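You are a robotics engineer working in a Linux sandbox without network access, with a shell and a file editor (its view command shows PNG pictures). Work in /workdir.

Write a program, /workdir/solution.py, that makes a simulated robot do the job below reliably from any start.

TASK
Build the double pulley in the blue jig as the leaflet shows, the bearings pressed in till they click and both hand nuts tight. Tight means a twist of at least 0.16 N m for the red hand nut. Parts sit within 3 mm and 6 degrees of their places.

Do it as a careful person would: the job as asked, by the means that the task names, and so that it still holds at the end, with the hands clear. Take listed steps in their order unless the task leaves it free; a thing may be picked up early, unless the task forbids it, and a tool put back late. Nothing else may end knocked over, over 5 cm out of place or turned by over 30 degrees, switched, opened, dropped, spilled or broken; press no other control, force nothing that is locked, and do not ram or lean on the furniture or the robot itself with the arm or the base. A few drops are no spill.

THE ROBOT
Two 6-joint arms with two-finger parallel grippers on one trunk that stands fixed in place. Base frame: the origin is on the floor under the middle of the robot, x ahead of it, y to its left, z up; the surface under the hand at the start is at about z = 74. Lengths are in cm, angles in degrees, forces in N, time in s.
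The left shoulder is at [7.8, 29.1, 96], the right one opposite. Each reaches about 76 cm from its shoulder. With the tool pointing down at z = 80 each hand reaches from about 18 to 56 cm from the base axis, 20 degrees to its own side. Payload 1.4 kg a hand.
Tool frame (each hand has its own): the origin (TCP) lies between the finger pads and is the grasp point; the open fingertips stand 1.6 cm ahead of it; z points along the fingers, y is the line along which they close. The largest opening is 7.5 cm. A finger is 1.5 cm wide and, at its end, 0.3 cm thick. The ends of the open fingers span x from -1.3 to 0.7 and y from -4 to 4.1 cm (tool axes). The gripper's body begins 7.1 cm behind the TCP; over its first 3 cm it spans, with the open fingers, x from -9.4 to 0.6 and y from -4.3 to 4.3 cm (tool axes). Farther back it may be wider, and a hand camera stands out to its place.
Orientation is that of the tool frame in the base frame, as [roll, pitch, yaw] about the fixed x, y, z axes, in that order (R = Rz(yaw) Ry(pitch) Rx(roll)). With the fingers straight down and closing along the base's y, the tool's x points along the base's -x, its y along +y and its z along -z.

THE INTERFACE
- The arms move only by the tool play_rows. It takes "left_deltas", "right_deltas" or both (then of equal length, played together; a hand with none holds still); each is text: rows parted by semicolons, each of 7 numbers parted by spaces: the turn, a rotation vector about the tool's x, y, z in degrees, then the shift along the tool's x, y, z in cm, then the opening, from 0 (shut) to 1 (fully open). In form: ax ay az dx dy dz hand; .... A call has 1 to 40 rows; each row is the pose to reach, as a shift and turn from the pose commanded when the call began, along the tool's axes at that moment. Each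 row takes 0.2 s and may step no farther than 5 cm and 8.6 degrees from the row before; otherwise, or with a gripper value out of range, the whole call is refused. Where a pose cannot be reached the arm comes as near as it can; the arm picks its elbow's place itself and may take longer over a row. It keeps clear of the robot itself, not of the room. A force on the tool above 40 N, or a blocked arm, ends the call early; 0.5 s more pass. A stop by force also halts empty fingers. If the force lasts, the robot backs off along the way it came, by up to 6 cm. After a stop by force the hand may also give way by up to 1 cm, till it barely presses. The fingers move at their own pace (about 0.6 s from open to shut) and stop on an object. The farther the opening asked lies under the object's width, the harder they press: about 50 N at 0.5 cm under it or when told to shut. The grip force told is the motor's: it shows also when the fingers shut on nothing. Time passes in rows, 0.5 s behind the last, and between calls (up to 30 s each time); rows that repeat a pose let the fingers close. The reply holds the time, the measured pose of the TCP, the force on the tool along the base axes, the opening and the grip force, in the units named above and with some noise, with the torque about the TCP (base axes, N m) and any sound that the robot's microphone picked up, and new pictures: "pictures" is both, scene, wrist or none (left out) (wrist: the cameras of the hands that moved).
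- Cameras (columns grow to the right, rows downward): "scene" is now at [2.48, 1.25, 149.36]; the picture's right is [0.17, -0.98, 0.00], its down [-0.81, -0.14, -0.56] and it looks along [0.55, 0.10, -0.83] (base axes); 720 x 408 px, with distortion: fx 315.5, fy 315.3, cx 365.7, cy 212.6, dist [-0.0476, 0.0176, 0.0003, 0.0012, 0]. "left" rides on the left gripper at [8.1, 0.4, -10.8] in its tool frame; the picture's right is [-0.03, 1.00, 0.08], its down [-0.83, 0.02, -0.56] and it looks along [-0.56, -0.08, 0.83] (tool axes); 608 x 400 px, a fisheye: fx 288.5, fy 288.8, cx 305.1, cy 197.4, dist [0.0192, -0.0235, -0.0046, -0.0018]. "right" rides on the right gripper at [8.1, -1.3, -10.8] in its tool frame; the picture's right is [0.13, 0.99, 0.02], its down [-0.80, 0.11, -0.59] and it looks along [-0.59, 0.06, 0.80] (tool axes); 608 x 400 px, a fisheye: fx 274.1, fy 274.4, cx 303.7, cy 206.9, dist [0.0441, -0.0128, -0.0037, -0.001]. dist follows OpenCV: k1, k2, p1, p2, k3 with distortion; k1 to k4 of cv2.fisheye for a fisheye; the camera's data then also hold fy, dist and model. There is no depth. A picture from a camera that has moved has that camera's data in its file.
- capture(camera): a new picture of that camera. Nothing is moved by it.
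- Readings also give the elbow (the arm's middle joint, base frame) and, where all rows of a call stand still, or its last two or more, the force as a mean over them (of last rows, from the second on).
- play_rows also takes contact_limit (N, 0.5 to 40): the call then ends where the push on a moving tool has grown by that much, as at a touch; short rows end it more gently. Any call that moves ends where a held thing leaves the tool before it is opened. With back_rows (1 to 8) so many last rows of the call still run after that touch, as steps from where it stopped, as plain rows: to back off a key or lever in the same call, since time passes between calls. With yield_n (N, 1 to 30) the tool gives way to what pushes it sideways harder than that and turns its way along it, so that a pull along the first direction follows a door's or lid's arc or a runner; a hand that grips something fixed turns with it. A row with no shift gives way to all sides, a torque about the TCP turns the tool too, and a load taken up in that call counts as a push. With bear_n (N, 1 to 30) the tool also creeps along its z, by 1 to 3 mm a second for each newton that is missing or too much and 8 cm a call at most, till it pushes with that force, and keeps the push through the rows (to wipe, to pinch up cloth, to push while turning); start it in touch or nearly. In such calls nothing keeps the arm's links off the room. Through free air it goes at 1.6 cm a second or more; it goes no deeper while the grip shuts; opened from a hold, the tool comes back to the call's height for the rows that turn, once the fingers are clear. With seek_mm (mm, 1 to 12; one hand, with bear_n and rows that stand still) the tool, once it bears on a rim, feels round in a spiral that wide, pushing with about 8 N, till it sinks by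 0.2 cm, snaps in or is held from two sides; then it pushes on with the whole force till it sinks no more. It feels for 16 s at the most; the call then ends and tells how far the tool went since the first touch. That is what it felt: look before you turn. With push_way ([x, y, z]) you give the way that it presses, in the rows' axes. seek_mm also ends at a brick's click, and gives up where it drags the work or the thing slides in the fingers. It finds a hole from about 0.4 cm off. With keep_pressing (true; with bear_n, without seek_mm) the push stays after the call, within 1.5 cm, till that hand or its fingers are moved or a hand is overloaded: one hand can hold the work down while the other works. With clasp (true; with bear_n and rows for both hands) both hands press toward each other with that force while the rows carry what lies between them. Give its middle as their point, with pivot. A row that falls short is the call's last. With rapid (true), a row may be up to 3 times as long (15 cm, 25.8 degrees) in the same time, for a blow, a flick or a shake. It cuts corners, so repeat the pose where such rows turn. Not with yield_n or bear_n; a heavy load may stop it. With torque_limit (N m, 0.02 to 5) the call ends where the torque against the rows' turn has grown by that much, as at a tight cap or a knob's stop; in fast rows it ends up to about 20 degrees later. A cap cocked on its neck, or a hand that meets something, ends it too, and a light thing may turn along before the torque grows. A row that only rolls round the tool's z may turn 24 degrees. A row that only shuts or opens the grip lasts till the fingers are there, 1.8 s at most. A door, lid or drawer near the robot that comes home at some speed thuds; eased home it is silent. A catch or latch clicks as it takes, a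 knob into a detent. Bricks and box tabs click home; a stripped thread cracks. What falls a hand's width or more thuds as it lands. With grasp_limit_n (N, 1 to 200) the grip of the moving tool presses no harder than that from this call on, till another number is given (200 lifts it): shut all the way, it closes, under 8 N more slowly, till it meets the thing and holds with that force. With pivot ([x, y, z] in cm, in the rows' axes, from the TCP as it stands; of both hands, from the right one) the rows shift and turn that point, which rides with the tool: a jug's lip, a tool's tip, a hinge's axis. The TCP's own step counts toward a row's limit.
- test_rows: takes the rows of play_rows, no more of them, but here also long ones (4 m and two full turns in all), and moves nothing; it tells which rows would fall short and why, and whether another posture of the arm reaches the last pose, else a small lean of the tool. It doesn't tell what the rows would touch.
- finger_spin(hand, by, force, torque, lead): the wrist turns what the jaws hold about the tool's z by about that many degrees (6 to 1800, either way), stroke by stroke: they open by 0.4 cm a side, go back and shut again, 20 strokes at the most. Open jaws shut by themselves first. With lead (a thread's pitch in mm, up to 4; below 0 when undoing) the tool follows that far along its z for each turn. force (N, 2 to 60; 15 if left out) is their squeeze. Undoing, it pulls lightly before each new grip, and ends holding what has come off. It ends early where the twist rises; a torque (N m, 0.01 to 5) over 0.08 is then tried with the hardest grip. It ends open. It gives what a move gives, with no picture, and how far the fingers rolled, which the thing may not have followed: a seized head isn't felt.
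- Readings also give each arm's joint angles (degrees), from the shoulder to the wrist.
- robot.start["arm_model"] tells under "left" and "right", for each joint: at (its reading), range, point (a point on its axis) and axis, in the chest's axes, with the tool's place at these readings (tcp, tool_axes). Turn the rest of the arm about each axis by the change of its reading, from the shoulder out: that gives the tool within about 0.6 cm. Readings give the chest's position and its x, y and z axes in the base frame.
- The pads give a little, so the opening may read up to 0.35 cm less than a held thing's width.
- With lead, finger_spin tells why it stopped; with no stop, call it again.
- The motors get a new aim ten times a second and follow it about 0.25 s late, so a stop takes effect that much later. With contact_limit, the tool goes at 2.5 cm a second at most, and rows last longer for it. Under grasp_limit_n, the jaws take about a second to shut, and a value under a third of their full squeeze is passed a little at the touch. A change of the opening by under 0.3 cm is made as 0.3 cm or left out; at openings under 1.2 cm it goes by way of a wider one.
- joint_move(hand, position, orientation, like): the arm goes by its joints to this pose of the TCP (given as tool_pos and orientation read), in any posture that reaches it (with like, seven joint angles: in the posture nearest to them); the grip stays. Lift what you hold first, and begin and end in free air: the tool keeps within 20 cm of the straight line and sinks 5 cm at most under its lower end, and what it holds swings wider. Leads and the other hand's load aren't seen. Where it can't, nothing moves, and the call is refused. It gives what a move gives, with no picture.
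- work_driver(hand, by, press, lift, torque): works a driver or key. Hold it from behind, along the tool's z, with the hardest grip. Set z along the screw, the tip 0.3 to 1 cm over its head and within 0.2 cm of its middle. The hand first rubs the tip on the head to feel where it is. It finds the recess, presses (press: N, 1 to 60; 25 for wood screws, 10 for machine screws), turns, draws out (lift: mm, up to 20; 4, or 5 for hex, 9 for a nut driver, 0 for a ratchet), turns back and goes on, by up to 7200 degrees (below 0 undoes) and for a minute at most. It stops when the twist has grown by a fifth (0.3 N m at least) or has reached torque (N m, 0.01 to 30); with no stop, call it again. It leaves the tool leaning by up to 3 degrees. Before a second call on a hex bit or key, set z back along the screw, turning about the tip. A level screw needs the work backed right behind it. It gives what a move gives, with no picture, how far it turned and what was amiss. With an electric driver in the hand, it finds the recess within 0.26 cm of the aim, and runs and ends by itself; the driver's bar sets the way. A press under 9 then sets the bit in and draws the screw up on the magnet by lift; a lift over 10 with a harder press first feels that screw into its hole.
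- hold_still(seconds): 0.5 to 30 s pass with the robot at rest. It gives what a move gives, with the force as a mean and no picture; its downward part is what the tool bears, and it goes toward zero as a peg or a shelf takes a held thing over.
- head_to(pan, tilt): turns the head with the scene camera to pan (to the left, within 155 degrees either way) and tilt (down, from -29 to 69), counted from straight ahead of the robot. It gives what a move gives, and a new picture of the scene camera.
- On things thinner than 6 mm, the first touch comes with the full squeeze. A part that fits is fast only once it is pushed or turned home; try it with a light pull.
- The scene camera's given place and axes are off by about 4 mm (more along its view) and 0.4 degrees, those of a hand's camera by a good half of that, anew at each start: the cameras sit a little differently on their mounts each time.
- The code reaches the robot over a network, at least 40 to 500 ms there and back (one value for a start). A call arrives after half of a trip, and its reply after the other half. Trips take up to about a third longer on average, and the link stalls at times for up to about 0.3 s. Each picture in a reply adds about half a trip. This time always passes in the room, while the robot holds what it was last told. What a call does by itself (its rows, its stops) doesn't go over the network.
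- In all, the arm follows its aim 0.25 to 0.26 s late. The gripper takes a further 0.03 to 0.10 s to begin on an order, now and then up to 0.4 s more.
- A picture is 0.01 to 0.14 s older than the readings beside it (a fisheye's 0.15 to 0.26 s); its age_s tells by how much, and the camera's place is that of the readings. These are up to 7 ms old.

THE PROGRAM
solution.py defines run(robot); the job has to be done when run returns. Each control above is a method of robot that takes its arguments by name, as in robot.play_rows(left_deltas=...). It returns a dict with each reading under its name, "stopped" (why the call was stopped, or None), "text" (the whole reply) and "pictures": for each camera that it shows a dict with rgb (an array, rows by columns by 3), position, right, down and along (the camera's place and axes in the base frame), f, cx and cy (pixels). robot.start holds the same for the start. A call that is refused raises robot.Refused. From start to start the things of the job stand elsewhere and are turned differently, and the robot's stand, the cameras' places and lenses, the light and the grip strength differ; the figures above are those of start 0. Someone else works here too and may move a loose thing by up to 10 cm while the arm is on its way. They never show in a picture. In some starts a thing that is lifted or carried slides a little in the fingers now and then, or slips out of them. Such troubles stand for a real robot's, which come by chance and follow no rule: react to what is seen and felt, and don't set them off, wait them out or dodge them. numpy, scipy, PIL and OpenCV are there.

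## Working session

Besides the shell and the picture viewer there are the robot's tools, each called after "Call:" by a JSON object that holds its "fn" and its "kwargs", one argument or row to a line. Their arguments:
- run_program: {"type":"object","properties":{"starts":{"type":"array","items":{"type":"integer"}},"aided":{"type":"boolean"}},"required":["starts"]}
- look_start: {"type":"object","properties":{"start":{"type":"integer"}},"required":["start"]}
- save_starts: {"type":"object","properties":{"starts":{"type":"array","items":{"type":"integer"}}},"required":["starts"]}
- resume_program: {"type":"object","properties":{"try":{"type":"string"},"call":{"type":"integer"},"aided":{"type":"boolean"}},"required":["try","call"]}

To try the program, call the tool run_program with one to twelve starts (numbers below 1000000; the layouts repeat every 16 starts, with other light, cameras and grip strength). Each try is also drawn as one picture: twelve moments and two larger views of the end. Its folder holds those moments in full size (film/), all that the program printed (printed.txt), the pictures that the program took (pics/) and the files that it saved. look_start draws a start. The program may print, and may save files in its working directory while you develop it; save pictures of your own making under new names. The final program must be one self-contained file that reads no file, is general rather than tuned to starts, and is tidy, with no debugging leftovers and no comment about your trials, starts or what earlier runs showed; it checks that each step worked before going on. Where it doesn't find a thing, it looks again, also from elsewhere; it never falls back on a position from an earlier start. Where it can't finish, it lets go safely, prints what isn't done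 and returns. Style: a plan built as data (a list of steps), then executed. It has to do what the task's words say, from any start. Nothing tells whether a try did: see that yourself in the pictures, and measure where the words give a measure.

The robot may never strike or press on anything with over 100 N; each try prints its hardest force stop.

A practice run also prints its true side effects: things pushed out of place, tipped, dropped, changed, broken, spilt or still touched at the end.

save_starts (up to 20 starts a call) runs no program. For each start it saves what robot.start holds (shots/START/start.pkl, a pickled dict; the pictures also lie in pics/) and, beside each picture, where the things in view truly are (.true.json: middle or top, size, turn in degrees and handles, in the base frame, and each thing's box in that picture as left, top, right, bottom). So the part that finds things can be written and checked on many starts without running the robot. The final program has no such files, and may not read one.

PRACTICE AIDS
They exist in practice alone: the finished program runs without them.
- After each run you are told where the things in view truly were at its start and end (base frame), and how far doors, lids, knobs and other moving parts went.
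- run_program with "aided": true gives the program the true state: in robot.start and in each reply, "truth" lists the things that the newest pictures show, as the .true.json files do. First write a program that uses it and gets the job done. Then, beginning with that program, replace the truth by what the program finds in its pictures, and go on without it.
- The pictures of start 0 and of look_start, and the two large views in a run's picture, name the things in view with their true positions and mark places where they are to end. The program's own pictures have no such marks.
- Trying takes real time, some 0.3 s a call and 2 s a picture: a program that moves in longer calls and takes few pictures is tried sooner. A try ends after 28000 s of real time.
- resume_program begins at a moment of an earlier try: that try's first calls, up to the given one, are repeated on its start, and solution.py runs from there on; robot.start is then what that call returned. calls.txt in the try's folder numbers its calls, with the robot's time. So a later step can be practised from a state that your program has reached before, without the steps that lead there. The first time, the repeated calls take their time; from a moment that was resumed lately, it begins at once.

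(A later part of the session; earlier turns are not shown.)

```bash
cd /workdir && cp -r src dev/src_064 && ls runs/064_start262/pics | head -40; head -40 runs/064_start262/calls.txt | cut -c1-150; cat src/i_search.py
```

```text
000_left.json
000_left.png
000_right.json
000_right.png
000_scene.json
000_scene.png
006_scene.json
006_scene.png
007_scene.json
007_scene.png
010_left.json
010_left.png
013_left.json
013_left.png
018_right.json
018_right.png
021_right.json
021_right.png
024_scene.json
024_scene.png
025_scene.json
025_scene.png
028_left.json
028_left.png
030_left.json
030_left.png
033_left.json
033_left.png
035_left.json
035_left.png
038_left.json
038_left.png
040_left.json
040_left.png
043_left.json
043_left.png
045_left.json
045_left.png
050_right.json
050_right.png
1 2.6 s play_rows
2 6.6 s play_rows
3 13.4 s play_rows
4 14.5 s head_to
5 14.7 s capture
6 25.4 s play_rows
7 25.5 s capture
8 31.2 s play_rows
9 31.3 s capture
10 37.6 s play_rows
11 43.4 s play_rows
12 43.5 s capture
13 48.4 s play_rows
14 48.5 s capture
15 55.2 s play_rows
16 56.3 s head_to
17 56.4 s capture
18 64.1 s play_rows
19 64.2 s capture
20 67.7 s play_rows
21 67.8 s capture
22 71.6 s play_rows
23 71.7 s capture
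24 75.5 s play_rows
25 75.6 s capture
26 83.9 s play_rows
27 84.0 s capture
28 88.4 s play_rows
29 88.5 s capture
30 92.8 s play_rows
31 92.8 s capture
32 97.0 s play_rows
33 97.1 s capture
34 100.7 s play_rows
35 106.2 s play_rows
36 106.3 s capture
37 109.8 s play_rows
38 109.9 s capture
39 113.6 s play_rows
40 113.7 s capture
# --------------------------------------------------------------------------------------
# Searching a picture for things whose place is not known.
# --------------------------------------------------------------------------------------

CELL = 0.25
GROUND = np.stack(np.meshgrid(np.arange(10, 96, CELL), np.arange(-85, 75, CELL), 0, indexing="ij"), axis=-1)[:, :, 0]
BEFORE_ROBOT = (np.abs(GROUND[..., :2] - [52, 0]) < [18, 50]).all(axis=-1)
IN_REACH = np.any([np.linalg.norm((GROUND - shoulder)[..., :2], axis=-1) < 70 for shoulder in SHOULDERS.values()], axis=0)


def blurred(image, width):
    return cv2.GaussianBlur(np.asarray(image, np.float32), (0, 0), width / CELL)


def depth_in(mask):
    """How far each cell lies inside a region of the ground."""
    return CELL * cv2.distanceTransform(mask.astype(np.uint8), cv2.DIST_L2, 5)


def cells(points):
    index = np.round((points[..., :2] - GROUND[0, 0, :2]) / CELL).astype(int)
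    return tuple(np.moveaxis(np.clip(index, 0, np.array(GROUND.shape[:2]) - 1), -1, 0))


def ramp(values, zero, one):
    return np.clip((values - zero) / (one - zero), 0, 1)


def stencils(kind, yaw):
    """Weights for the mean over a kind's footprint, and for that over a ring around it."""
    outline = kind.outline @ turn(Z, yaw)[:2, :2].T / CELL
    half = int(np.abs(outline).max() + 3 / CELL)
    inside = cv2.fillPoly(np.zeros((2 * half + 1,) * 2, np.uint8), [np.int32(16 * (outline[:, ::-1] + half))], 1, shift=4)
    ring = np.abs(depth_in(inside == 0) - 0.9 - 0.35 * kind.waist) < 0.4
    return np.float32(inside / inside.sum()), np.float32(ring / ring.sum())


class Chart:
    """A picture laid out flat on the table top, with its colours measured against the bare table's."""

    def __init__(self, view, area):
        self.view, self.belief, self.area, self.eye = view, view.belief, area, view.eye().place
        points = apply(inverse(self.eye), GROUND + self.belief.table * Z)
        pixels, self.rays = view.picture.project(points), unit(points)
        self.shown = view.picture.contains(pixels) & (points[..., 2] > 0) & (self.rays @ self.eye[2, :3] < -0.35)
        self.hide(view.gripper())
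        known = view.solids([thing for thing in self.belief.things if not thing.missing])
        distance, _, material, _ = cast(known, self.rays.reshape(-1, 3))
        self.distance = np.minimum(distance.reshape(self.shown.shape) * self.belief.scale, np.linalg.norm(points, axis=-1))
        self.backdrop = np.where(self.shown, material.reshape(self.shown.shape), -1)
        self.hide(known)
        colours = np.log(view.picture.colours(pixels) + 15)
        red, green, blue = np.moveaxis(colours - self.table_colours(colours), -1, 0)
        light, red, yellow = (red + green + blue) / 3, red - green, green - blue
        tint = np.hypot(red, yellow)
        self.bare = (blurred(tint, 0.3) < 0.05) & (np.abs(light + 0.17) < 0.25) & self.shown
        dark = ramp(light, -0.2, -0.45) * ramp(tint, 0.35, 0.25)
        grey = ramp(red - yellow + 0.2 * np.maximum(light, 0), 0.04, 0.09) * ramp(tint, 0.35, 0.25)
        steel = grey * ramp(light, -0.9, -0.7)
        self.hues = {
            BLUE: ramp(-red - yellow, 0.15, 0.4),
            RED: ramp(red - 0.3 * yellow, 0.25, 0.6),
            ORANGE: ramp(red, 0.15, 0.35) * ramp(yellow, 0.0, 0.15),
            BRASS: ramp(yellow, 0.06, 0.2) * ramp(red - yellow, 0.15, 0.0),
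            BLACK: dark * grey, STEEL: steel, WHITE: steel,
        }
        self.cues = {
            JIG: self.hues[BLUE], WHEEL: dark, NUT: self.hues[RED], GUARD: self.hues[ORANGE],
            PLATE: steel, COVER: steel, BUSH: self.hues[BRASS],
            BEARING: ramp(red, 0.03, 0.15) * ramp(blurred(red - yellow, 0.6), -0.02, 0.03),
            SPACER: ramp(np.maximum(light + red - yellow, np.abs(light - blurred(light, 1))), 0.04, 0.15) * ramp(tint, 0.3, 0.15),
        }

    def table_colours(self, colours):
        """The colour that bare table has, or would have, in each cell: that of the large even patches near by."""
        changes = np.linalg.norm(np.gradient(blurred(colours, 0.3), axis=(0, 1)), axis=(0, 3))
        even = self.shown & (changes < 3.5 * np.percentile(np.r_[changes[self.shown & self.area], 0], 30))
        count, patches = cv2.connectedComponents(cv2.erode(np.uint8(even), None), connectivity=4)
        within = np.bincount(patches[self.area & (patches > 0)], minlength=count)
        plain = (within == within.max()) | (within > np.maximum(100 / CELL ** 2, 0.6 * np.bincount(patches.ravel())))
        sums = np.dstack([colours, np.ones(patches.shape)]) * plain[patches, None]
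        sums = blurred(sums, 3.0) + 0.01 * sums.mean(axis=(0, 1))
        return sums[..., :3] / sums[..., 3:]

    def covered(self, solids):
        return (cast(solids, self.rays.reshape(-1, 3))[1] >= 0).reshape(self.shown.shape)

    def hide(self, solids):
        self.shown &= depth_in(~self.covered(solids)) > 0.3

    def table_top(self, fringe):
        """The bare table and what lies on it, without the floor or anything large, nor the fringe of these."""
        strange = ~self.bare & self.shown
        large = depth_in(depth_in(strange) < 7) < 7.5
        for _ in range(int(fringe / CELL)):
            large |= strange & (depth_in(~large) < 1.5 * CELL)
        _, regions = cv2.connectedComponents(np.uint8(~large & (depth_in(~self.bare) < 12)))
        return regions == 1 + np.bincount(regions[self.area & self.bare], minlength=2)[1:].argmax()

    def against(self, kind):
        """What speaks against a kind when it shows around it: its own colour, or for small parts anything at all."""
        return np.float32(self.shown * np.maximum(self.cues[kind], 1.3 * ~self.bare * (kind.reach < 1.5)))

    def spots(self, kind, height):
        """The few upright poses, at a given height over the table, at which the colours suit a kind best."""
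        yaws, cue = np.arange(0, kind.period or 1, 10), np.float32(self.cues[kind] * self.shown)
        scores = np.array([cv2.filter2D(cue, -1, footprint) - 0.7 * cv2.filter2D(self.against(kind), -1, ring)
                           for footprint, ring in (stencils(kind, yaw) for yaw in yaws)])
        best = blurred(scores.max(axis=0), 0.1 + 0.15 * kind.waist ** 2) * self.area
        eye = self.eye[:3, 3] - self.belief.table * Z
        for _ in range(4):
            cell = np.unravel_index(best.argmax(), best.shape)
            if best[cell] < 0.2:
                return
            position = GROUND[cell] + (eye - GROUND[cell]) * (height + kind.waist) / eye[2] - kind.waist * Z
            for yaw in [yaws[scores[(..., *cell)].argmax()]] if kind.reach > 5 else yaws[::2]:
                yield pose(position, turn(Z, yaw))
            best[np.linalg.norm(GROUND - GROUND[cell], axis=-1) < 1 + min(kind.reach, 3)] = 0

    def merit(self, thing, spot):
        """How well a thing, fitted near a spot, explains the edges and the colours there."""
        with self.belief.supposing():
            self.belief.lay(thing, spot)
            self.view.track(thing)
            away = depth_in(~self.covered(self.view.solids([thing])))
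        inside, ring, sighting = away == 0, np.abs(away - 0.8) < 0.4, self.view.seen[thing]
        colours = ((self.cues[thing.kind] * self.shown * self.area)[inside].sum() / (1 + (0.3 + 0.7 * self.shown)[inside].sum())
                   - self.against(thing.kind)[ring].sum() / (1 + self.shown[ring].sum()))
        edges = (sighting.quality * sighting.count + 0.4 * 30) / (sighting.count + 30) if sighting else 0.3
        return min(colours, 0.65) + edges

    def by_the_rest(self, spot):
        """Whether a spot is where the rest, whose wood is as reddish as a bearing, looks out from under the drilled plate."""
        covers = [self.belief.relative(thing, None).place for thing in self.belief.known() if thing.kind is COVER]
        return any((np.abs(inverse(cover) @ spot)[:3, 3] < [7, 4.2, 2]).all() for cover in covers)

    def find(self, thing):
        """Put a missing thing where it shows best, if it shows well enough anywhere."""
        lay_low = thing.local is not None and self.belief.relative(thing, None).place[2, 3] < thing.kind.raised / 2
        spots = [spot for spot in self.spots(thing.kind, 0 if lay_low else thing.kind.raised)
                 if not (thing.kind is BEARING and self.by_the_rest(spot))]
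        merits = [self.merit(thing, spot) for spot in spots]
        self.view.seen[thing] = None
        if spots and max(merits) > (0.85 if thing.kind.faint and thing.kind.reach < 2 else 1.05):
            self.belief.lay(thing, spots[np.argmax(merits)])
            self.view.track(thing)
            self.hide(self.view.solids([thing]))
            thing.missing = False

    def find_missing(self):
        for kind in self.cues:
            for thing in sorted(self.belief.things, key=lambda thing: thing.local is None):
                if thing.kind is kind and thing.missing:
                    self.find(thing)

    def telling(self, own):
        """The cells in which nothing else is expected that looks like one of some materials."""
        alike = (np.linalg.norm(TINTS[:, None] - TINTS[own], axis=-1) < 0.15) & ((SHADES[:, None] < 0) == (SHADES[own] < 0))
        return np.where(self.backdrop == TABLE, self.area, np.isin(self.backdrop, np.flatnonzero(~alike.any(axis=1))))

    def likeness(self, kind):
        """How far each cell shows a kind's materials, be it before the jig or the pulley; NaN where there is no telling."""
        own = [prism.material for prism in kind.prisms]
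        unchanged = sum(self.hues[material] * (depth_in(self.backdrop != material) < 0.5) for material in (BLUE, BLACK))
        likeness = np.max([self.hues[material] for material in own], axis=0) * np.maximum(1 - unchanged, 0)
        return np.where(depth_in(self.telling(own)) > 0.3, likeness, np.nan)

    def blobs(self, kind):
        """The few points at which something unknown has a kind's colours and about its size."""
        likeness, size = np.nan_to_num(self.likeness(kind)), min(kind.reach, 2.5)
        scores = blurred(likeness, 0.5 * size) - blurred(likeness, 1.5 * size)
        scores *= ((depth_in(self.area) > 1.5) | (self.backdrop > TABLE)) & IN_REACH
        for _ in range(2):
            cell = np.unravel_index(scores.argmax(), scores.shape)
            if scores[cell] > 0.2:
                yield apply(self.eye, self.rays[cell] * (self.distance[cell] - 0.7 * size))
            scores[np.linalg.norm(GROUND - GROUND[cell], axis=-1) < 2 + kind.reach] = 0

    def agreement(self, thing):
        """How far a thing shows its own colour where it is taken to be."""
        solids, material = self.view.solids([thing]), thing.kind.prisms[-1].material
        aside = np.linalg.norm(np.cross(self.rays, apply(solids[0][1], thing.kind.middle)), axis=-1)
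        near = aside < aside.min() + thing.kind.reach + 1
        distance, _, materials, _ = cast(solids, self.rays[near])
        shown = (materials == material) & (distance * self.belief.scale < self.distance[near]) & self.telling([material])[near]
        return (self.hues[material][near][shown].sum() + 2) / (shown.sum() + 4)

    def overlap(self, likeness, rims, margin):
        """For many sets of a thing's rim points: how far the likeness is high within them, and low a margin outside."""
        eye, ways = self.eye[:3, 3], circle(1.0)[::2]

        def flat(points):
            return (eye + (points - eye) * (eye[2] - self.belief.table) / np.maximum(eye[2] - points[..., 2:], 1))[..., :2]

        def along(corners):
            return np.array([corners + share * (np.roll(corners, -1, axis=1) - corners) for share in (0.15, 0.5, 0.85)])

        hull = np.take_along_axis(rims, (flat(rims) @ ways.T).argmax(axis=1)[..., None], axis=1)
        within, outside = along(0.75 * hull + 0.25 * hull.mean(axis=1, keepdims=True)), along(flat(hull) + margin * ways)
        inner = cells(flat(within))
        in_front = np.linalg.norm(within - eye, axis=-1) < self.distance[inner] + 0.3
        steps = np.where(in_front, np.minimum(likeness[inner], 0.8), 0.25) - likeness[cells(outside)]
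        return np.average(steps.mean(axis=0), axis=1, weights=np.linalg.norm(outside[2] - outside[0], axis=-1))


def lying_poses(kind, point, charts, scale):
    """Poses near a point, any way up, at which a kind covers its colours in several charts; the best first."""
    margin = 0.25 + 0.05 * kind.reach
    likenesses = [blurred(np.nan_to_num(chart.likeness(kind), nan=0.3), margin) for chart in charts]
    bulk = kind.rims[kind.rims[:, 2] < 3 * kind.waist]
    rims, random, count = (bulk - kind.middle) * scale, np.random.default_rng(0), 80
    middles, axes = np.tile(point, (count, 1)), Rotation.from_quat(random.normal(size=(count, 4))).as_matrix()
    scores = np.full(count, -np.inf)
    for stride in np.geomspace(1.0, 0.05, 250):
        steps = stride * random.normal(size=(2, count, 3))
        moved, turned = middles + steps[0], Rotation.from_rotvec(steps[1] / 2).as_matrix() @ axes
        points = moved[:, None] + rims @ turned.transpose(0, 2, 1)
        trial = np.mean([chart.overlap(likeness, points, margin) for chart, likeness in zip(charts, likenesses)], axis=0)
        trial -= 0.05 * np.square(moved - point).sum(axis=1) / (1 + kind.reach) ** 2
        better = trial > scores
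        scores[better], middles[better], axes[better] = trial[better], moved[better], turned[better]
    return [pose(middles[index], axes[index]) @ pose(-kind.middle * scale) for index in np.argsort(-scores)]
```

View /workdir/runs/064_start262/film.png

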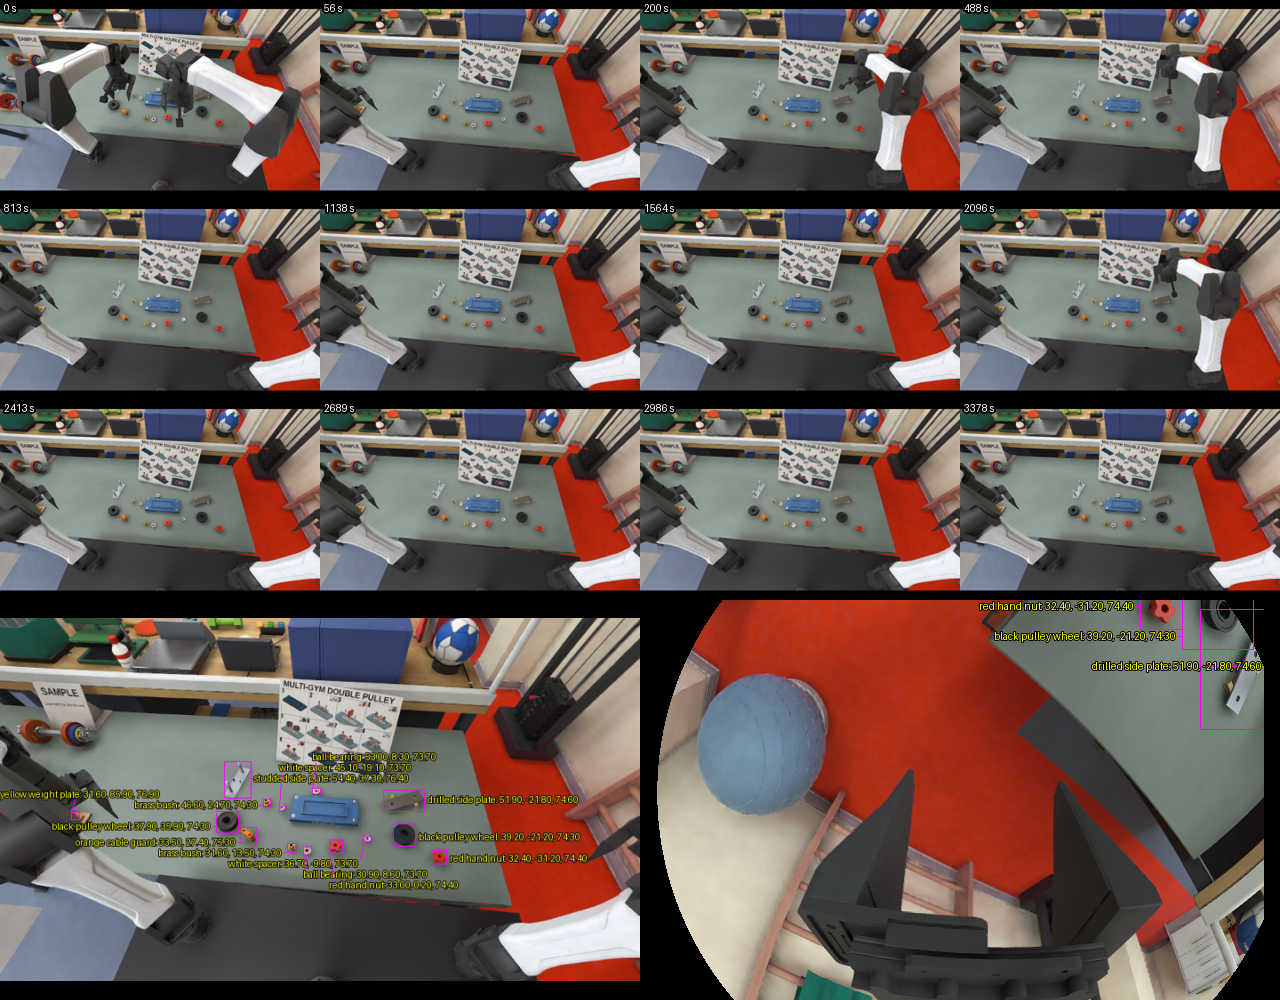

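```bash
cd /workdir && cat src/j_workplace.py; cat dev/p_survey.py; cat dev/trace.py | head -80; ls dev
```

```text
# --------------------------------------------------------------------------------------
# The workplace: what lies where, and the looking around that keeps this up to date.
# --------------------------------------------------------------------------------------

PARTS = [PLATE, GUARD, COVER] + 2 * [BUSH, WHEEL, BEARING, SPACER, NUT]


class Workplace:
    def __init__(self, body):
        self.body, self.belief = body, body.belief
        self.jig, self.parts = self.belief.add(JIG), [self.belief.add(kind) for kind in PARTS]
        self.area = BEFORE_ROBOT  # the cells where parts may lie
        self.to_leaflet = None  # for each cell, how far it lies before the leaflet's foot
        self.rest = None  # the pose of the rest on which the drilled plate waits
        self.failed = []  # the tool poses with which the present step has been tried in vain
        self.handled = None  # the thing last reached for, until it is seen where it lies

    def loose(self, kind=None):
        return [thing for thing in self.parts if thing.carrier is None and kind in (None, thing.kind)]

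    def at_hand(self, kind):
        return [thing for thing in self.loose(kind) if not thing.missing]

    def overview(self, pan):
        for arm in self.body.arms.values():
            arm.park()
        self.body.call("head_to", pan=pan, tilt=58)
        return View(self.body, "scene")

    def outlook(self, side, bearing, radius):
        """A view from a hand's camera, from high up."""
        position = (SHOULDERS[side] + turn(Z, bearing) @ X * radius) * [1, 1, 0] + (self.belief.table + 22) * Z
        self.body.use(side).travel(pose(position, tool_axes(bearing, 15)), FULL_OPENING)
        return View(self.body, side)

    def survey(self):
        """Find the jig, the table's edges and the parts, and learn how each arm misreads itself."""
        for pan in (0, -25, 25):
            if self.jig.missing:
                self.chart_table(Chart(self.overview(pan), BEFORE_ROBOT))
        if self.jig.missing:
            raise Setback("the jig is nowhere to be seen")
        for side, shoulder in SHOULDERS.items():
            bearing = heading(self.belief.place(self.jig)[:3, 3] - shoulder)
            self.outlook(side, bearing, 30).align()
            view = self.outlook(side, bearing + shoulder[1], 34)
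            view.track_all()
            self.review(view, afresh=(BEARING, SPACER))
        for thing in self.parts:
            if thing.missing:
                self.look_around(thing)

    def chart_table(self, chart):
        chart.find(self.jig)
        if self.jig.missing:
            return
        jig = self.belief.relative(self.jig, None).place
        along, behind, _ = np.moveaxis(apply(inverse(jig), GROUND) * np.sign(jig[0, 1]), -1, 0)
        chart.area = chart.table_top(fringe=0) & (np.hypot(along, behind) < 55) & (np.abs(GROUND[..., 1]) < 72)
        chart.find_missing()
        top = chart.table_top(fringe=5)
        leaflet = ~top & (behind > 8) & (np.abs(along) < 32)
        self.area, self.to_leaflet = top & (np.hypot(along, behind) < 62), depth_in(~leaflet) - depth_in(leaflet)

    def review(self, view, afresh=()):
        """Search a picture for the loose things that are not where they were, and for all of some kinds."""
        for thing in self.loose():
            if view.shows(thing) or view.misses(thing):
                thing.missing = thing.kind in afresh or not view.shows(thing)
        if any(thing.missing for thing in self.parts):
            Chart(view, self.area).find_missing()
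        for cover in self.loose(COVER):
            place = None if cover.missing else self.belief.relative(cover, None).place
            if place is not None and cover is not self.handled and abs(place[2, 3] - COVER.raised) < 0.45:
                self.rest = place

    def lookouts(self, near):
        """Views in which to search: first of the place where a thing was last, then of everywhere."""
        if near is not None:
            side = min(SHOULDERS, key=lambda side: np.linalg.norm(near - SHOULDERS[side]))
            offset = near - SHOULDERS[side]
            for back in (20, 12):
                yield self.outlook(side, heading(offset), max(np.hypot(*offset[:2]) - back, 22))
        yield self.overview(heading(self.belief.place(self.jig)[:3, 3]))
        for side, radius, bearing in itertools.product(SHOULDERS, (24, 40), (-50, -20, 10, 40)):
            yield self.outlook(side, bearing * np.sign(SHOULDERS[side][1]), radius)

    def last_seen(self, thing):
        return None if thing.local is None else self.belief.place(thing)[:3, 3]

    def look_around(self, thing):
        """Look from one place after another until a missing thing shows."""
        for view in self.lookouts(self.last_seen(thing)):
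            view.track_all()
            self.review(view)
            if not thing.missing:
                return

    def account(self, bound_for=None):
        """Find out what became of the thing last handled. If it was over the pose it was bound for, it may lie there."""
        thing = self.handled
        if thing:
            near = self.last_seen(thing)
            was_over = near is not None and bound_for is not None and np.linalg.norm(near[:2] - bound_for[:2, 3]) < 3
            if not (was_over and self.examine(thing, bound_for)):
                self.hunt(thing, near)
        self.handled = None

    def hunt(self, thing, near):
        """Find a thing again, wherever and however it lies."""
        thing.local, thing.missing, examined = None, True, []
        for index, view in enumerate(self.lookouts(near)):
            view.track_all()
            guesses = [pose(point - thing.kind.middle) for point in Chart(view, self.area).blobs(thing.kind)]
            self.review(view, afresh=(BEARING, SPACER) if index > 2 else ())
            if not thing.missing:
                guesses.insert(0, self.belief.place(thing))
            for guess in guesses:
                if all(np.linalg.norm((guess - other)[:3, 3]) > 2 for other in examined):
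                    examined.append(guess)
                    if self.examine(thing, guess):
                        return
                thing.local, thing.missing = None, True
        raise Setback(f"no {thing.kind.name} is to be seen")

    def examine(self, thing, guess):
        """Look closely from several sides for a thing near a pose. Returns whether it is there, and takes in how it lies."""
        kind, belief, thing.local, thing.missing = thing.kind, self.belief, None, True
        side, tools = Planner(self).viewpoints(apply(guess, kind.middle), kind)
        if not tools:
            return False
        arm, views = self.body.use(side), []
        for tool in tools:
            arm.travel(tool, FULL_OPENING)
            arm.glide(tool, stride=1.0)
            views.append(View(self.body, side))
            views[-1].track_all()
            views[-1].keep()
        quality, place = self.best_lie(thing, guess, [Chart(view, self.area) for view in views])
        place = inverse(belief.place(None)) @ place
        stands = tilt(place) < 12 and abs(place[2, 3]) < 0.4
        if quality < (0.4 if stands else 0.45):
            return False
        if stands:
            belief.lay(thing, pose(place[:3, 3] * [1, 1, 0], turn(Z, heading(place[:3, 0]))))
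        else:
            belief.toss(thing, place, 8)
        views[-1].kept, thing.missing = None, False
        views[-1].track(thing)
        return True

    def best_lie(self, thing, guess, charts):
        """The pose near a guess, any way up, at which a thing shows best in several charts, and how well it does."""
        kind, scale = thing.kind, self.belief.scale
        places = lying_poses(kind, apply(guess, kind.middle), charts, scale)[:24]
        places += [shifted(guess, up * Z) for up in (self.belief.table - guess[2, 3], -0.5, 0, 0.7, 1.4, 2.1)]
        for count in (8, 4, 1):
            trials = sorted((self.trial(thing, place, charts) for place in places), key=lambda trial: -trial[0])[:count]
            places = [place @ over for _, place in trials for over in (np.eye(4), pose(kind.height * scale * Z, turn(X, 180)))]
        return trials[0][0], min(places, key=tilt) if kind.reversible else places[0]

    def trial(self, thing, place, charts):
        """How well a thing shows in several charts once it is fitted near a pose, and its fitted pose."""
        with self.belief.supposing():
            self.belief.toss(thing, inverse(self.belief.place(None)) @ place, 22)
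            for chart in charts:
                self.belief.unsettle(thing, spread(0.16, 0.1, 3.5 / thing.kind.reach, 3.5 / thing.kind.reach))
                chart.view.track(thing)
            place, sightings = self.belief.place(thing), [chart.view.seen[thing] for chart in charts if chart.view.seen[thing]]
            matched = sum(seen.quality * seen.count * ramp(seen.surprise, 11, 4) for seen in sightings)
            edges = matched / (sum(seen.count for seen in sightings) + 40)
            colour = np.mean([chart.agreement(thing) for chart in charts])
            sunk = self.belief.table - apply(place, thing.kind.rims * self.belief.scale)[:, 2].min()
            return edges * ramp(colour, -0.3, 0.55) * ramp(sunk, 1.0, 0.3), place

    def strays(self):
        """The loose things that lie askew, or on the jig."""
        def astray(place):
            on_jig = (np.abs(apply(inverse(self.belief.place(self.jig)), place[:3, 3])[:2]) < JIG.outline.max(axis=0)).all()
            return tilt(place) > 8 or on_jig
        return [thing for thing in self.at_hand(None) if astray(self.belief.place(thing))]

    def supply(self, kind):
        """The loose things of a kind whose place is known; if there is none, one is searched for."""
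        if not self.at_hand(kind):
            self.handled = self.loose(kind)[0]
            self.account()
        return self.at_hand(kind)



_bp=build_plan
def _check(f):
    tr=[]
    for r in [REC.start]+[l[2] for l in REC.log if isinstance(l[2],dict)]: tr+=r.get('truth',[])
    b=f.belief; out=[]
    for t in f.workplace.parts:
        if t.local is None: out.append(nm(t)+' NONE'); continue
        c=b.place(t)[:2,3]; d=min([np.linalg.norm(c-u['centre'][:2]) for u in tr if u['name']==TN[t.kind]])
        if d>1.5 or t.missing: out.append(f'{nm(t)} {d:.1f} {t.missing}')
    print(out)
def build_plan(): return _bp()[:1]+[Step('check',_check)]


# ---- dev tracing ----
import pickle,time,sys,functools,os
np.set_printoptions(legacy='1.25',linewidth=220,formatter={'float':lambda v:f'{v:.2f}'})
class Rec:
    def __init__(s,robot): s.r=robot; s.start=robot.start; s.Refused=robot.Refused; s.log=[]; s.n=0; s.views={}
    def __getattr__(s,name):
        def f(**kw):
            try: r=getattr(s.r,name)(**kw)
            except s.Refused as e: s.log.append((name,kw,str(e))); raise
            s.n+=1; s.log.append((name,kw,{**r,'pictures':{c:{k:v for k,v in p.items() if k!='rgb'} for c,p in (r.get('pictures') or {}).items()}}))
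            extra=[l for l in r['text'].split('\n') if not l.startswith(('left_','right_','left joints','right joints','clock','chest','head pan','taken','played','stops so far'))]
            if extra or r.get('stopped'): T('   >>',name,r.get('stopped'),extra)
            return r
        return f
REC=None; TF=None
def T(*a): print(REC.n,*a,file=TF,flush=True)
def nm(t): return t.kind.name.split()[0][:4]+str(t.unknowns.start//6-11)
def _wrap(cls,name,before=None,after=None):
    old=getattr(cls,name)
    @functools.wraps(old)
    def f(self,*a,**k):
        if before: before(self,*a,**k)
        r=old(self,*a,**k)
        if after: after(r,self,*a,**k)
        return r
    setattr(cls,name,f)
def _keep(v): REC.views[REC.n]=(v.camera,[(t.kind.name,v.solids([t])[0][1],v.seen.get(t) and v.seen[t].quality) for t in v.belief.known()],v.arm and (inverse(v.eye().place)@v.arm.place,v.arm.opening,v.belief.scale))
TN={PLATE:'studded side plate',GUARD:'orange cable guard',COVER:'drilled side plate',BUSH:'brass bush',WHEEL:'black pulley wheel',SPACER:'white spacer',BEARING:'ball bearing',NUT:'red hand nut'}
def _true(b,t):
    c=apply(b.place(t),[0,0,t.kind.height/2*b.scale]); ts=[u for u in REC.log[-1][2].get('truth',[]) if u['name']==TN.get(t.kind)]
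    if not ts: return ''
    u=min(ts,key=lambda u:np.linalg.norm(c-u['centre'])); d=c-u['centre']
    return f"TRUE d[{d[0]:.1f} {d[1]:.1f} {d[2]:.1f}] t{u.get('tilt')}"
def _follow(r,v,t,*a,**k):
    _keep(v); b=v.belief; s=v.seen.get(t); f=sys._getframe(2); who=[]
    while f and len(who)<1:
        if not f.f_code.co_name.startswith(('watch','f','passed')) or f.f_code.co_name in('fit',): who.append(f.f_code.co_name)
        f=f.f_back
    base=FIT.base; P=b.relative(t,base if t is not base else FIT.workplace.jig).place; H=b.relative(t,v.camera).place; A=v.arm.place; d=apply(A,PINCH)-b.place(t)[:3,3]; fw=unit(np.cross(A[:3,1],Z))
    T(f"  {who[0][:8]:8s} {v.camera[0]} {nm(t)}",f"q{s.quality:.2f}/{s.surprise:.1f}/{s.count}" if s else 'UNSEEN','' if v.shows(t) else 'NO',f"base{P[:3,3]/b.scale} y{heading(P[:3,0]):.1f} t{tilt(P):.1f} pinch{np.array([d@fw,d@A[:3,1],d[2]])} op{v.arm.opening:.2f} F{v.arm.sensed('wrist_force')[2]:.0f}",_true(b,t),*[f'!{nm(o)}:{x.quality:.2f}/{x.surprise:.0f}' for o,x in v.seen.items() if x and o is not t and not v.shows(o) and x.count>30])
_wrap(View,'follow',after=_follow)
_wrap(Workplace,'review',after=lambda r,w,v,*a,**k:(_keep(v),any(t.missing for t in w.parts) and T('  missing',[nm(t) for t in w.parts if t.missing])))
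_wrap(Chart,'find',after=lambda r,c,t:t.missing or c.view.camera=='scene' and REC.n<6 or T('  found',nm(t),c.belief.place(t)[:3,3]))
def _take(f,c):
    A=f.belief.place(c.thing)@c.hold; B=c.goal@c.hold
    T(f" take {nm(c.thing)} {c.side} cost {c.cost:.1f} pitch {np.degrees(np.arcsin(-A[2,0])):.0f} roll {np.degrees(np.arcsin(A[2,1])):.0f} at {A[:2,3]} q",f.belief.angles_for(c.side,A).round().astype(int),f"to {B[:2,3]}",f.belief.angles_for(c.side,B).round().astype(int))
_wrap(Fitter,'take',before=_take)
_wrap(Planner,'sweep',after=lambda r,*a:T('  sweep',a[-1],r))
_wrap(Fitter,'stroke',after=lambda r,f,a,n,*m:T(f"  stroke {'TIGHT' if r else 'STOP' if n in f.snug else ''} M{a.twist}"))
_co=carry_out
def carry_out(fitter,step):
    global FIT; FIT=fitter; T('STEP',step.text,f'cpu {time.process_time():.0f} scale {fitter.belief.scale:.3f}'); return _co(fitter,step)
_wrap(Setback,'__init__',before=lambda s,m:T('SETBACK',m))
_run=run
def run(robot):
    global REC,TF
    REC=Rec(robot); TF=open('trace.txt','w')
    try: _run(REC)
    finally: pickle.dump((REC.log,REC.views,{**robot.start,'pictures':{}}),open('log.pkl','wb'))
_wrap(Arm,'rub',before=lambda *a,**k:T('  rub'))
_wrap(Arm,'push',after=lambda r,a,p,m:T('  push',m,r))
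_wrap(Workplace,'examine',before=lambda w,t,p:(T('  examine',nm(t),p[:3,3]),TRIALS.clear()),after=lambda r,w,t,p:T('  examined',r,*[f'{q:.2f}/t{tilt(P):.0f}' for q,P in sorted(TRIALS[-10:],key=lambda x:-x[0])[:6]],*([w.belief.relative(t,None).place[:3,3],f't{tilt(w.belief.place(t)):.0f}',_true(w.belief,t)] if r else [])))
TRIALS=[]
_wrap(Workplace,'trial',after=lambda r,*a:TRIALS.append(r))
_lp=lying_poses
def lying_poses(kind,point,charts,scale):
    import copy,types
    b=charts[0].belief; vs=[]
    for c in charts:
        v=c.view; vs.append(dict(camera=v.camera,picture={**vars(v.picture),'rgb':v.picture.rgb.astype(np.float16)},mount=v.mount,kept=v.kept.place,opening=v.arm.opening))
    B={**vars(b),'things':[(t.kind.name,t.unknowns,t.local,b.things.index(t.carrier) if isinstance(t.carrier,Thing) else t.carrier,t.missing) for t in b.things]}
    pickle.dump((kind.name,point,vs,B,np.packbits(charts[0].area),REC.log[-1][2].get('truth')),open(f'ex{REC.n}.pkl','wb'))
    return _lp(kind,point,charts,scale)
_wrap(Planner,'resting',after=lambda r,p,a:T(f"  resting {r[:3,3]} t{tilt(r):.0f} pitch {pitch_of(r@inverse(a.load)):.0f}",p.belief.angles_for(a.side,r@inverse(a.load)).round().astype(int)))
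_wrap(Planner,'righting',after=lambda c,p,t:T(f"  right {nm(t)} {c.side} cost {c.cost:.0f}",*([f"pitch {pitch_of(c.goal@c.hold):.0f} roll {np.degrees(np.arcsin((c.goal@c.hold)[2,1])):.0f} rel {pitch_of(c.hold):.0f} w {c.grip.width} cant {np.degrees(np.arcsin(c.hold[2,1])):.0f}"] if c.side else [])))
arm1.pkl
arm1.py
arm2.py
arm3.py
arm4.py
arm5.py
ba.py
ba1.py
ba2.pkl
ba2.py
ba3.py
ba4.py
base0.py
build.sh
cam0.py
cases.pkl
cue.py
dims.py
drops.py
dry.py
dry2.py
e2.py
e3.py
e4.py
e5.py
ex.py
ex2.py
ex3.py
ex4.py
ex5.py
f1.py
fing1.py
fm.py
fr1.py
grasps.py
ik2.py
k1.py
kin.py
kk.py
lay2.py
lay3.pkl
lay3.py
layouts.py
leaflets.png
load.py
mont.py
nut.py
nut2.py
nut3.py
nutfit.py
o0
o1
ov.py
p_both.py
p_cock.py
p_cover.py
p_drop.py
p_far.py
p_grips.py
p_jam.py
p_perch.py
p_press.py
p_seat.py
p_slip.py
p_slip2.py
p_survey.py
p_truth.py
pics.py
press.py
press2.py
qual.py
reach.py
rec.sh
replay.py
res0.pkl
res1.pkl
rp.py
rubs.py
sag.py
sag2.py
sag3.py
sc0.png
sc1.png
sc2.png
sc3.png
seat.py
shelf.py
src_027
src_031
src_034
src_036
src_038
src_040
src_047
src_055
src_062
src_064
stat.py
steps.py
sub.py
sv.py
t1.py
t10.py
t11.py
t12.py
t13.py
t14.py
t2.py
t3.py
t4.pkl
t4.py
t5.py
t6.py
t7.py
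t8.py
t9.py
tr.sh
trace.py
v0.png
v1.png
v2.png
v3.png
x1.py
x2.py
x3.py
x4.py
x5.py
x6.py
xb.sh
xbase.py
zoom.py
```

View /workdir/runs/064_start262/pics/007_scene.png

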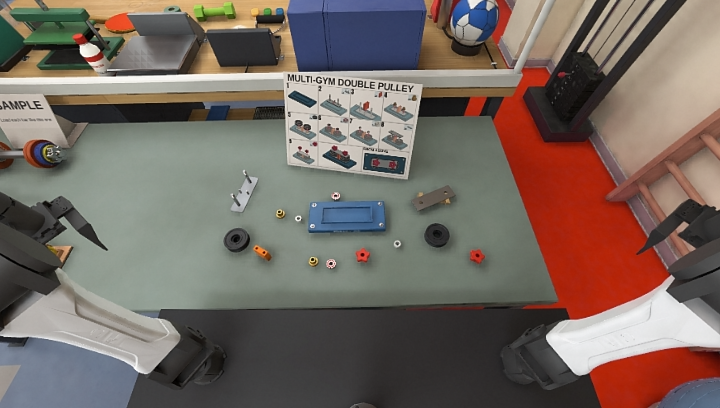

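```bash
cd /workdir && cat dev/build.sh; cat dev/replay.py; cat dev/rp.py | head -40; cat dev/sv.py | head -40; dev/build.sh dev/p_survey.py
```

```text
#!/bin/bash
# build.sh [final]
cd /workdir; cat src/[a-z]_*.py > solution.py; [ "$1" = final ] || cat dev/trace.py >> solution.py; [ -f "$1" ] && cat $1 >> solution.py; python -m py_compile solution.py && wc -l solution.py
# replay.py RUN [solution]: runs a program against the logged replies; collects views
import os; os.environ["OMP_NUM_THREADS"]=os.environ["OPENBLAS_NUM_THREADS"]="1"
import sys,pickle,io,contextlib,numpy as np,cv2
sys.path.insert(0,'/workdir/dev')
from mont import mont
class End(BaseException): pass
def replay(run,sol=None,upto=10**9,quiet=True,hook=None):
    L=pickle.load(open(f'/workdir/runs/{run}/log.pkl','rb')); sol=sol or f'/workdir/runs/{run}/solution.py'
    st=run.split('start')[1]
    class Fake:
        class Refused(Exception): pass
        start=pickle.load(open(f'/workdir/runs/{run}/start.pkl' if os.path.exists(f'/workdir/runs/{run}/start.pkl') else f'/workdir/shots/{st}/start.pkl','rb')); n=0
        def __getattr__(s,name):
            def f(**kw):
                if Fake.n>=min(len(L),upto) or L[Fake.n][0]!=name: raise End()
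                Fake.n+=1; return L[Fake.n-1][2]
            return f
    g={'__name__':'__main__'}; exec(compile(open(sol).read(),sol,'exec'),g); views={}
    old=g['View'].track_all
    def ta(self,*a,**k):
        if hook: hook(g,Fake.n,self)
        r=old(self,*a,**k); views[Fake.n]=(self.picture,self.solids(),[(t.kind,self.seen.get(t)) for t in self.belief.known()]); return r
    g['View'].track_all=ta; cwd=os.getcwd(); os.makedirs('/tmp/rp',exist_ok=True); os.chdir('/tmp/rp')
    try:
        with contextlib.redirect_stdout(io.StringIO()) if quiet else contextlib.nullcontext(): g['run'](Fake())
    except End: pass
    os.chdir(cwd); return g,L,views
def draw(g,raw,view,focus=None,size=520,half=None,sighted=False,only=None,dots=True):
    pic,solids,seen=view; outs=[]
    for i,(k,s) in enumerate(seen):
        if only is not None and i not in only: continue
        o=g['Outline'](pic,k.prisms,s.place if sighted and s else solids[i][1],solids[:i]+solids[i+1:])
        if o.count: outs.append((i,o.pixels))
    if focus is None: c=np.array(raw.shape[1::-1])/2; h=half or 200
    elif isinstance(focus,int): px=dict(outs)[focus]; c=(px.max(0)+px.min(0))/2; h=half or (px.max(0)-px.min(0)).max()/2+8
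    else: c=pic.project(g['apply'](solids[focus[0]][1],focus[1])); h=half or 50
    sc=size/2/h*(-1 if pic.fisheye else 1); A=np.array([[sc,0,size/2-sc*c[0]],[0,sc,size/2-sc*c[1]]]); im=cv2.warpAffine(raw,A,(size,size),flags=cv2.INTER_CUBIC)
    for i,px in outs if dots else []:
        for u in px: cv2.circle(im,tuple(int(a) for a in (A@[*u,1])*16),13,[(255,0,0),(255,255,0),(0,255,255),(255,0,255),(0,255,0)][i%5 if i<13 else 1],-1,cv2.LINE_AA,4)
    return im
def rgb(L,n): return list(L[n-1][2]['pictures'].values())[0]['rgb']
"""Replay: current src against logged replies. Captures are taken in order; other calls jump to the reply before the next capture."""
from load import load; g=load(); globals().update(g)
import ov,pickle,glob,sys
class End(BaseException): pass
def fake(run,upto=10**9):
    log,_,st=ov.logs(run); L=[l for l in log if isinstance(l[2],dict)]
    class F:
        class Refused(Exception): pass
        start=st; n=0
        def __getattr__(s,name):
            def f(**kw):
                k=next((i for i in range(F.n,len(L)) if L[i][0]=='capture'),None)
                if k is None or k>=upto: raise End()
                if name!='capture':
                    F.n=k; return {**L[k-1][2],'stopped':None}
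                if L[k][1]!=kw: raise End()
                F.n=k+1; return {**L[k][2],'pictures':{kw['camera']:{**L[k][2]['pictures'][kw['camera']],'rgb':ov.load(run,k+1)['rgb']}}}
            return f
    return F()
def runs(pat): return [d.split('/')[-1] for d in sorted(glob.glob('/workdir/runs/'+pat))]
from load import load; import sys,pickle,copy,glob,time; g=load(); exec(open('/workdir/dev/xbase.py').read().split('class Rec')[0],g); globals().update(g)
from mont import mont
STARTS=[0,1,2,3,4,5,7,8,9,10,12,13]
def logof(s): return pickle.load(open(f'/workdir/runs/024_start{s}/log.pkl','rb'))
def bodyat(r):
    class R: start=r
    body=Body(R)
    for s,a in body.arms.items(): body.belief.read(s,a.angles)
    return body
KN={v:k for k,v in TN.items()}
def truths(s):
    out=[]
    for c,kw,r in logof(s):
        for t in r.get('truth',[]):
            if t['name'] in KN and not any(np.linalg.norm(np.subtract(t['centre'],u['centre']))<.5 for k,u in out): out.append((KN[t['name']],t))
    return out
2369 solution.py
```

Call:
{"fn": "run_program", "kwargs": {
  "starts": [262],
  "aided": true
}}

```text
start 262: the program ran to its end; ended at 135 s after 50 calls; force stops 0; side effects: none; picture: runs/065_start262/film.png
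truly, at the start (base frame, cm): studded side plate middle [54.4, 37.3, 76.4], turned -11.0 degrees; orange cable guard middle [33.5, 27.4, 75.3], turned -29.0 degrees; drilled side plate middle [51.9, -21.8, 74.6], turned -65.0 degrees; brass bush middle [46.6, 24.7, 74.3], turned -55.0 degrees; black pulley wheel middle [37.9, 35.9, 74.3], turned -4.0 degrees; white spacer middle [45.1, 19.1, 73.7], turned 48.0 degrees; brass bush middle [31.6, 13.5, 74.3], turned 45.0 degrees; black pulley wheel middle [39.2, -21.2, 74.3], turned 107.0 degrees; white spacer middle [36.7, -9.8, 73.7], turned -110.0 degrees; ball bearing middle [53.0, 8.3, 73.7], turned -149.0 degrees; red hand nut middle [32.4, -31.2, 74.4], turned -173.0 degrees; ball bearing middle [30.9, 8.6, 73.7], turned -105.0 degrees; red hand nut middle [33.0, 0.2, 74.4], turned 67.0 degrees; plate rest middle [52.2, -22.2, 73.8], turned -92.0 degrees
truly, at the end (base frame, cm): studded side plate middle [54.4, 37.3, 76.4], turned -11.0 degrees; orange cable guard middle [33.5, 27.4, 75.3], turned -29.0 degrees; drilled side plate middle [51.9, -21.8, 74.6], turned -65.0 degrees; brass bush middle [46.6, 24.7, 74.3], turned -55.0 degrees; black pulley wheel middle [37.9, 35.9, 74.3], turned -4.0 degrees; white spacer middle [45.1, 19.1, 73.7], turned 48.0 degrees; brass bush middle [31.6, 13.5, 74.3], turned 45.0 degrees; black pulley wheel middle [39.2, -21.2, 74.3], turned 107.0 degrees; white spacer middle [36.7, -9.8, 73.7], turned -110.0 degrees; ball bearing middle [53.0, 8.3, 73.7], turned -149.0 degrees; red hand nut middle [32.4, -31.2, 74.4], turned -173.0 degrees; ball bearing middle [30.9, 8.6, 73.7], turned -105.0 degrees; red hand nut middle [33.0, 0.2, 74.4], turned 67.0 degrees; yellow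 weight plate middle [31.6, 85.9, 76.9], turned 1.0 degrees; red weight plate middle [31.5, 90.3, 78.8], turned 1.0 degrees; plate rest middle [52.2, -22.2, 73.8], turned -92.0 degrees
['stud1 NONE', 'dril3 59.3 False']
The pulley is built.
```

```bash
cd /workdir; head -40 runs/065_start262/trace.txt | cut -c1-150; cat dev/load.py; cat dev/ov.py; cat src/h_eyes.py
```

```text
0 STEP find the jig and the parts cpu 0 scale 0.960
9   found bear6 [30.27 8.86 73.18]
9   found bear11 [52.46 8.36 73.17]
9   found spac7 [44.60 19.24 73.17]
9   found spac12 [36.02 -9.55 73.20]
9   missing ['stud1']
14   found bear6 [30.30 8.87 73.26]
14   found spac7 [36.05 -9.62 73.24]
14   found spac12 [44.60 19.32 73.24]
14   missing ['stud1', 'bear11']
17   missing ['stud1', 'bear11']
19   missing ['stud1']
21   missing ['stud1']
23   missing ['stud1']
25   missing ['stud1']
27   missing ['stud1']
29   missing ['stud1']
31   missing ['stud1']
33   missing ['stud1']
36   missing ['stud1']
38   missing ['stud1']
40   missing ['stud1']
42   missing ['stud1']
44   missing ['stud1']
46   missing ['stud1']
48   missing ['stud1']
50   missing ['stud1']
50 STEP check cpu 33 scale 0.969
import os; os.environ["OMP_NUM_THREADS"]=os.environ["OPENBLAS_NUM_THREADS"]="1"
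import glob,sys,pickle,json
sys.path.insert(0,'/workdir/dev')
def load(pat='[a-z]'):
    g={'__name__':'__main__'}
    for f in sorted(glob.glob(f'/workdir/src/{pat}_*.py')): exec(compile(open(f).read(),f,'exec'),g)
    g['np'].set_printoptions(precision=2,suppress=True,linewidth=190)
    return {k:v for k,v in g.items() if k!="__name__"}
"""ov.py run kind|all call... : crops around a thing with the believed edges"""
import sys,pickle,json,glob,numpy as np,cv2
from PIL import Image
sys.path.insert(0,'/workdir')
import solution as S
K={k.name:k for k in [S.JIG,*S.PARTS]}
import functools
@functools.cache
def logs(run): return pickle.load(open(f'/workdir/runs/{run}/log.pkl','rb'))
@functools.cache
def files(run):
    fs=sorted(glob.glob(f'/workdir/runs/{run}/pics/*.png'),key=lambda f:int(f.split('/')[-1].split('_')[0]))[3:]
    return dict(zip([i+1 for i,l in enumerate(l for l in logs(run)[0] if isinstance(l[2],dict)) for _ in l[2]['pictures']],fs))
def load(run,n):
    f=files(run)[n]; d=json.load(open(f[:-4]+'.json')); d['rgb']=np.array(Image.open(f))[...,:3]; return d
def crop(run,views,n,kind,size=400,half=None,draw=True):
    d=load(run,n); P=S.Picture(d); cam,things,hand=views[n] if n in views else (None,[],None)
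    sel=[t for t in things if kind in t[0] and t[1][2,3]>0]
    if sel:
        t=min(sel,key=lambda t:np.linalg.norm(t[1][:3,3]*hand[2]-S.apply(hand[0],S.PINCH)) if hand else 0); c=P.project(S.apply(t[1],[0,0,K[t[0]].height/2]))
        h=half or max(45,1.5*K[t[0]].reach*P.focal[0]/np.linalg.norm(t[1][:3,3]))
    else: c=np.array(d['rgb'].shape[1::-1])/2; h=half or 220
    s=size/2/h; M=np.array([[s,0,size/2-s*c[0]],[0,s,size/2-s*c[1]]])
    im=cv2.warpAffine(d['rgb'],M,(size,size),flags=cv2.INTER_CUBIC)
    for t in things if draw else []:
        others=[(K[o[0]].prisms,o[1]) for o in things if o is not t]+(S.gripper_solids(*hand) if hand else [])
        O=S.Outline(P,K[t[0]].prisms,t[1],others)
        if O.count:
            for p in O.pixels[::2]@M[:,:2].T+M[:,2]: cv2.circle(im,tuple(np.int32(p*16)),16,(0,255,0),-1,cv2.LINE_AA,4)
    if d['rgb'].shape[1]==608: im=np.ascontiguousarray(im[::-1,::-1])
    cv2.putText(im,f'{run[-7:]} {n}',(3,14),0,0.5,(255,255,0),1); return im
def grid(ims,cols=3,out='/workdir/dev/v0.png'):
    cols=min(cols,len(ims))
    while len(ims)%cols: ims.append(ims[0]*0)
    Image.fromarray(np.vstack([np.hstack(ims[i:i+cols]) for i in range(0,len(ims),cols)])).save(out)
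if __name__=='__main__':
    run,kind=sys.argv[1:3]; _,views,_=pickle.load(open(f'/workdir/runs/{run}/log.pkl','rb'))
    grid([crop(run,views,int(n.strip('-')),kind,draw=not n.endswith('-')) for n in sys.argv[3:]])
# --------------------------------------------------------------------------------------
# Looking: every picture refines the belief by the known things in it.
# --------------------------------------------------------------------------------------

CLEAREST_FIRST = [NUT, WHEEL, GUARD, JIG, BUSH, PLATE, BEARING, SPACER, COVER]


class View:
    """A new picture, tied to the belief about the camera that took it."""

    def __init__(self, body, camera):
        self.belief, self.camera, self.arm = body.belief, camera, body.arms.get(camera)
        self.picture = Picture(body.call("capture", camera=camera)["pictures"][camera])
        self.mount = inverse(self.arm.reading) @ self.picture.reported if self.arm else self.picture.reported
        self.seen, self.kept = {}, None
        if self.arm and not self.arm.mount_is_known and not self.arm.held:
            self.track_fingers()

    def mounted(self):
        return Estimate(self.mount) @ self.belief.adjusted(np.eye(4), self.belief.mounts[self.camera])

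    def eye(self):
        if self.kept:
            return self.belief.frame(None) @ self.kept
        return self.belief.frame(self.camera) @ self.mounted() if self.arm else self.mounted()

    def keep(self):
        """Tie the picture to the table, so that it stays good when the arm moves on."""
        self.kept = Estimate(inverse(self.belief.place(None)) @ self.eye().place)

    def expected(self, thing):
        return self.belief.unscaled(self.eye().inverse() @ self.belief.frame(thing))

    def solids(self, things):
        eye, scale = inverse(self.eye().place), self.belief.scale
        places = [eye @ self.belief.place(thing) for thing in things]
        return [(thing.kind.prisms, pose(place[:3, 3] / scale, place[:3, :3])) for thing, place in zip(things, places)]

    def gripper(self):
        if not self.arm:
            return []
        return gripper_solids(inverse(self.mounted().place), self.arm.opening, self.belief.scale)

    def sight(self, thing):
        expected = self.expected(thing)
        others = self.solids([other for other in self.belief.known() if other is not thing]) + self.gripper()
        return sight(self.picture, thing.kind.prisms, expected.place, self.belief.doubt(expected), others)

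    def shows(self, thing, surprise=6.5):
        sighting = self.seen.get(thing)
        return bool(sighting) and sighting.quality > (0.35 if thing.kind.faint else 0.4) and sighting.surprise < surprise

    def misses(self, thing):
        """Whether a thing should be in plain view but does not show."""
        return bool(self.seen.get(thing)) and self.seen[thing].count > 40 and not self.shows(thing, surprise=9)

    def track(self, thing):
        """Look for a thing where it should be, and learn from it if it is there."""
        sighting = self.seen[thing] = self.sight(thing)
        if self.shows(thing):
            self.belief.learn(sighting.rows @ self.expected(thing).slope, sighting.values)

    def track_all(self, but=None):
        for thing in sorted(self.belief.known(), key=lambda thing: CLEAREST_FIRST.index(thing.kind)):
            if thing is not but:
                self.track(thing)

    def follow(self, thing, stir, about=None):
        """Track all things, last one that has likely stirred a little and may have been jolted far more."""
        self.track_all(but=thing)
        self.belief.unsettle(thing, stir, about)
        calm = self.sight(thing)
        with self.belief.supposing():
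            self.belief.unsettle(thing, 10 * stir, about)
            jolted = self.sight(thing)
        if calm and jolted and jolted.quality > 0.48:
            if jolted.quality * jolted.count > (1.12 if calm.surprise < 5 else 0.98) * calm.quality * calm.count:
                self.belief.unsettle(thing, 10 * stir, about)
        self.track(thing)

    def align(self):
        """Track all things while the camera's pose is still vague: begin with the one that makes the rest fit best."""
        merits = {}
        for anchor in self.belief.known():
            if anchor.kind.reach > 2:
                with self.belief.supposing():
                    self.track(anchor)
                    if self.shows(anchor):
                        self.track_all(but=anchor)
                        merits[anchor] = sum(self.seen[thing].quality - 0.4 for thing in self.seen if self.shows(thing))
        if not merits:
            raise Setback(f"the {self.camera} camera shows none of the known things")
        anchor = max(merits, key=merits.get)
        self.track(anchor)
        self.track_all(but=anchor)

    def track_fingers(self):
        """Learn how the camera sits on the gripper from where the fingertips show."""
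        (fronts, place), _ = gripper_solids(np.eye(4), self.arm.opening, 1.0)
        tips = [Prism(BLACK, front.starts[front.starts[:, 1] > -2], 0.6, 0.65, shows="top") for front in fronts[1:]]
        expected = self.eye().inverse() @ self.belief.frame(self.camera) @ Estimate(place)
        sighting = sight(self.picture, tips, expected.place, self.belief.doubt(expected), [])
        if sighting and sighting.quality > 0.43 and sighting.surprise < 6.5:
            self.belief.learn(sighting.rows @ expected.slope, sighting.values)
            self.arm.mount_is_known = True
```

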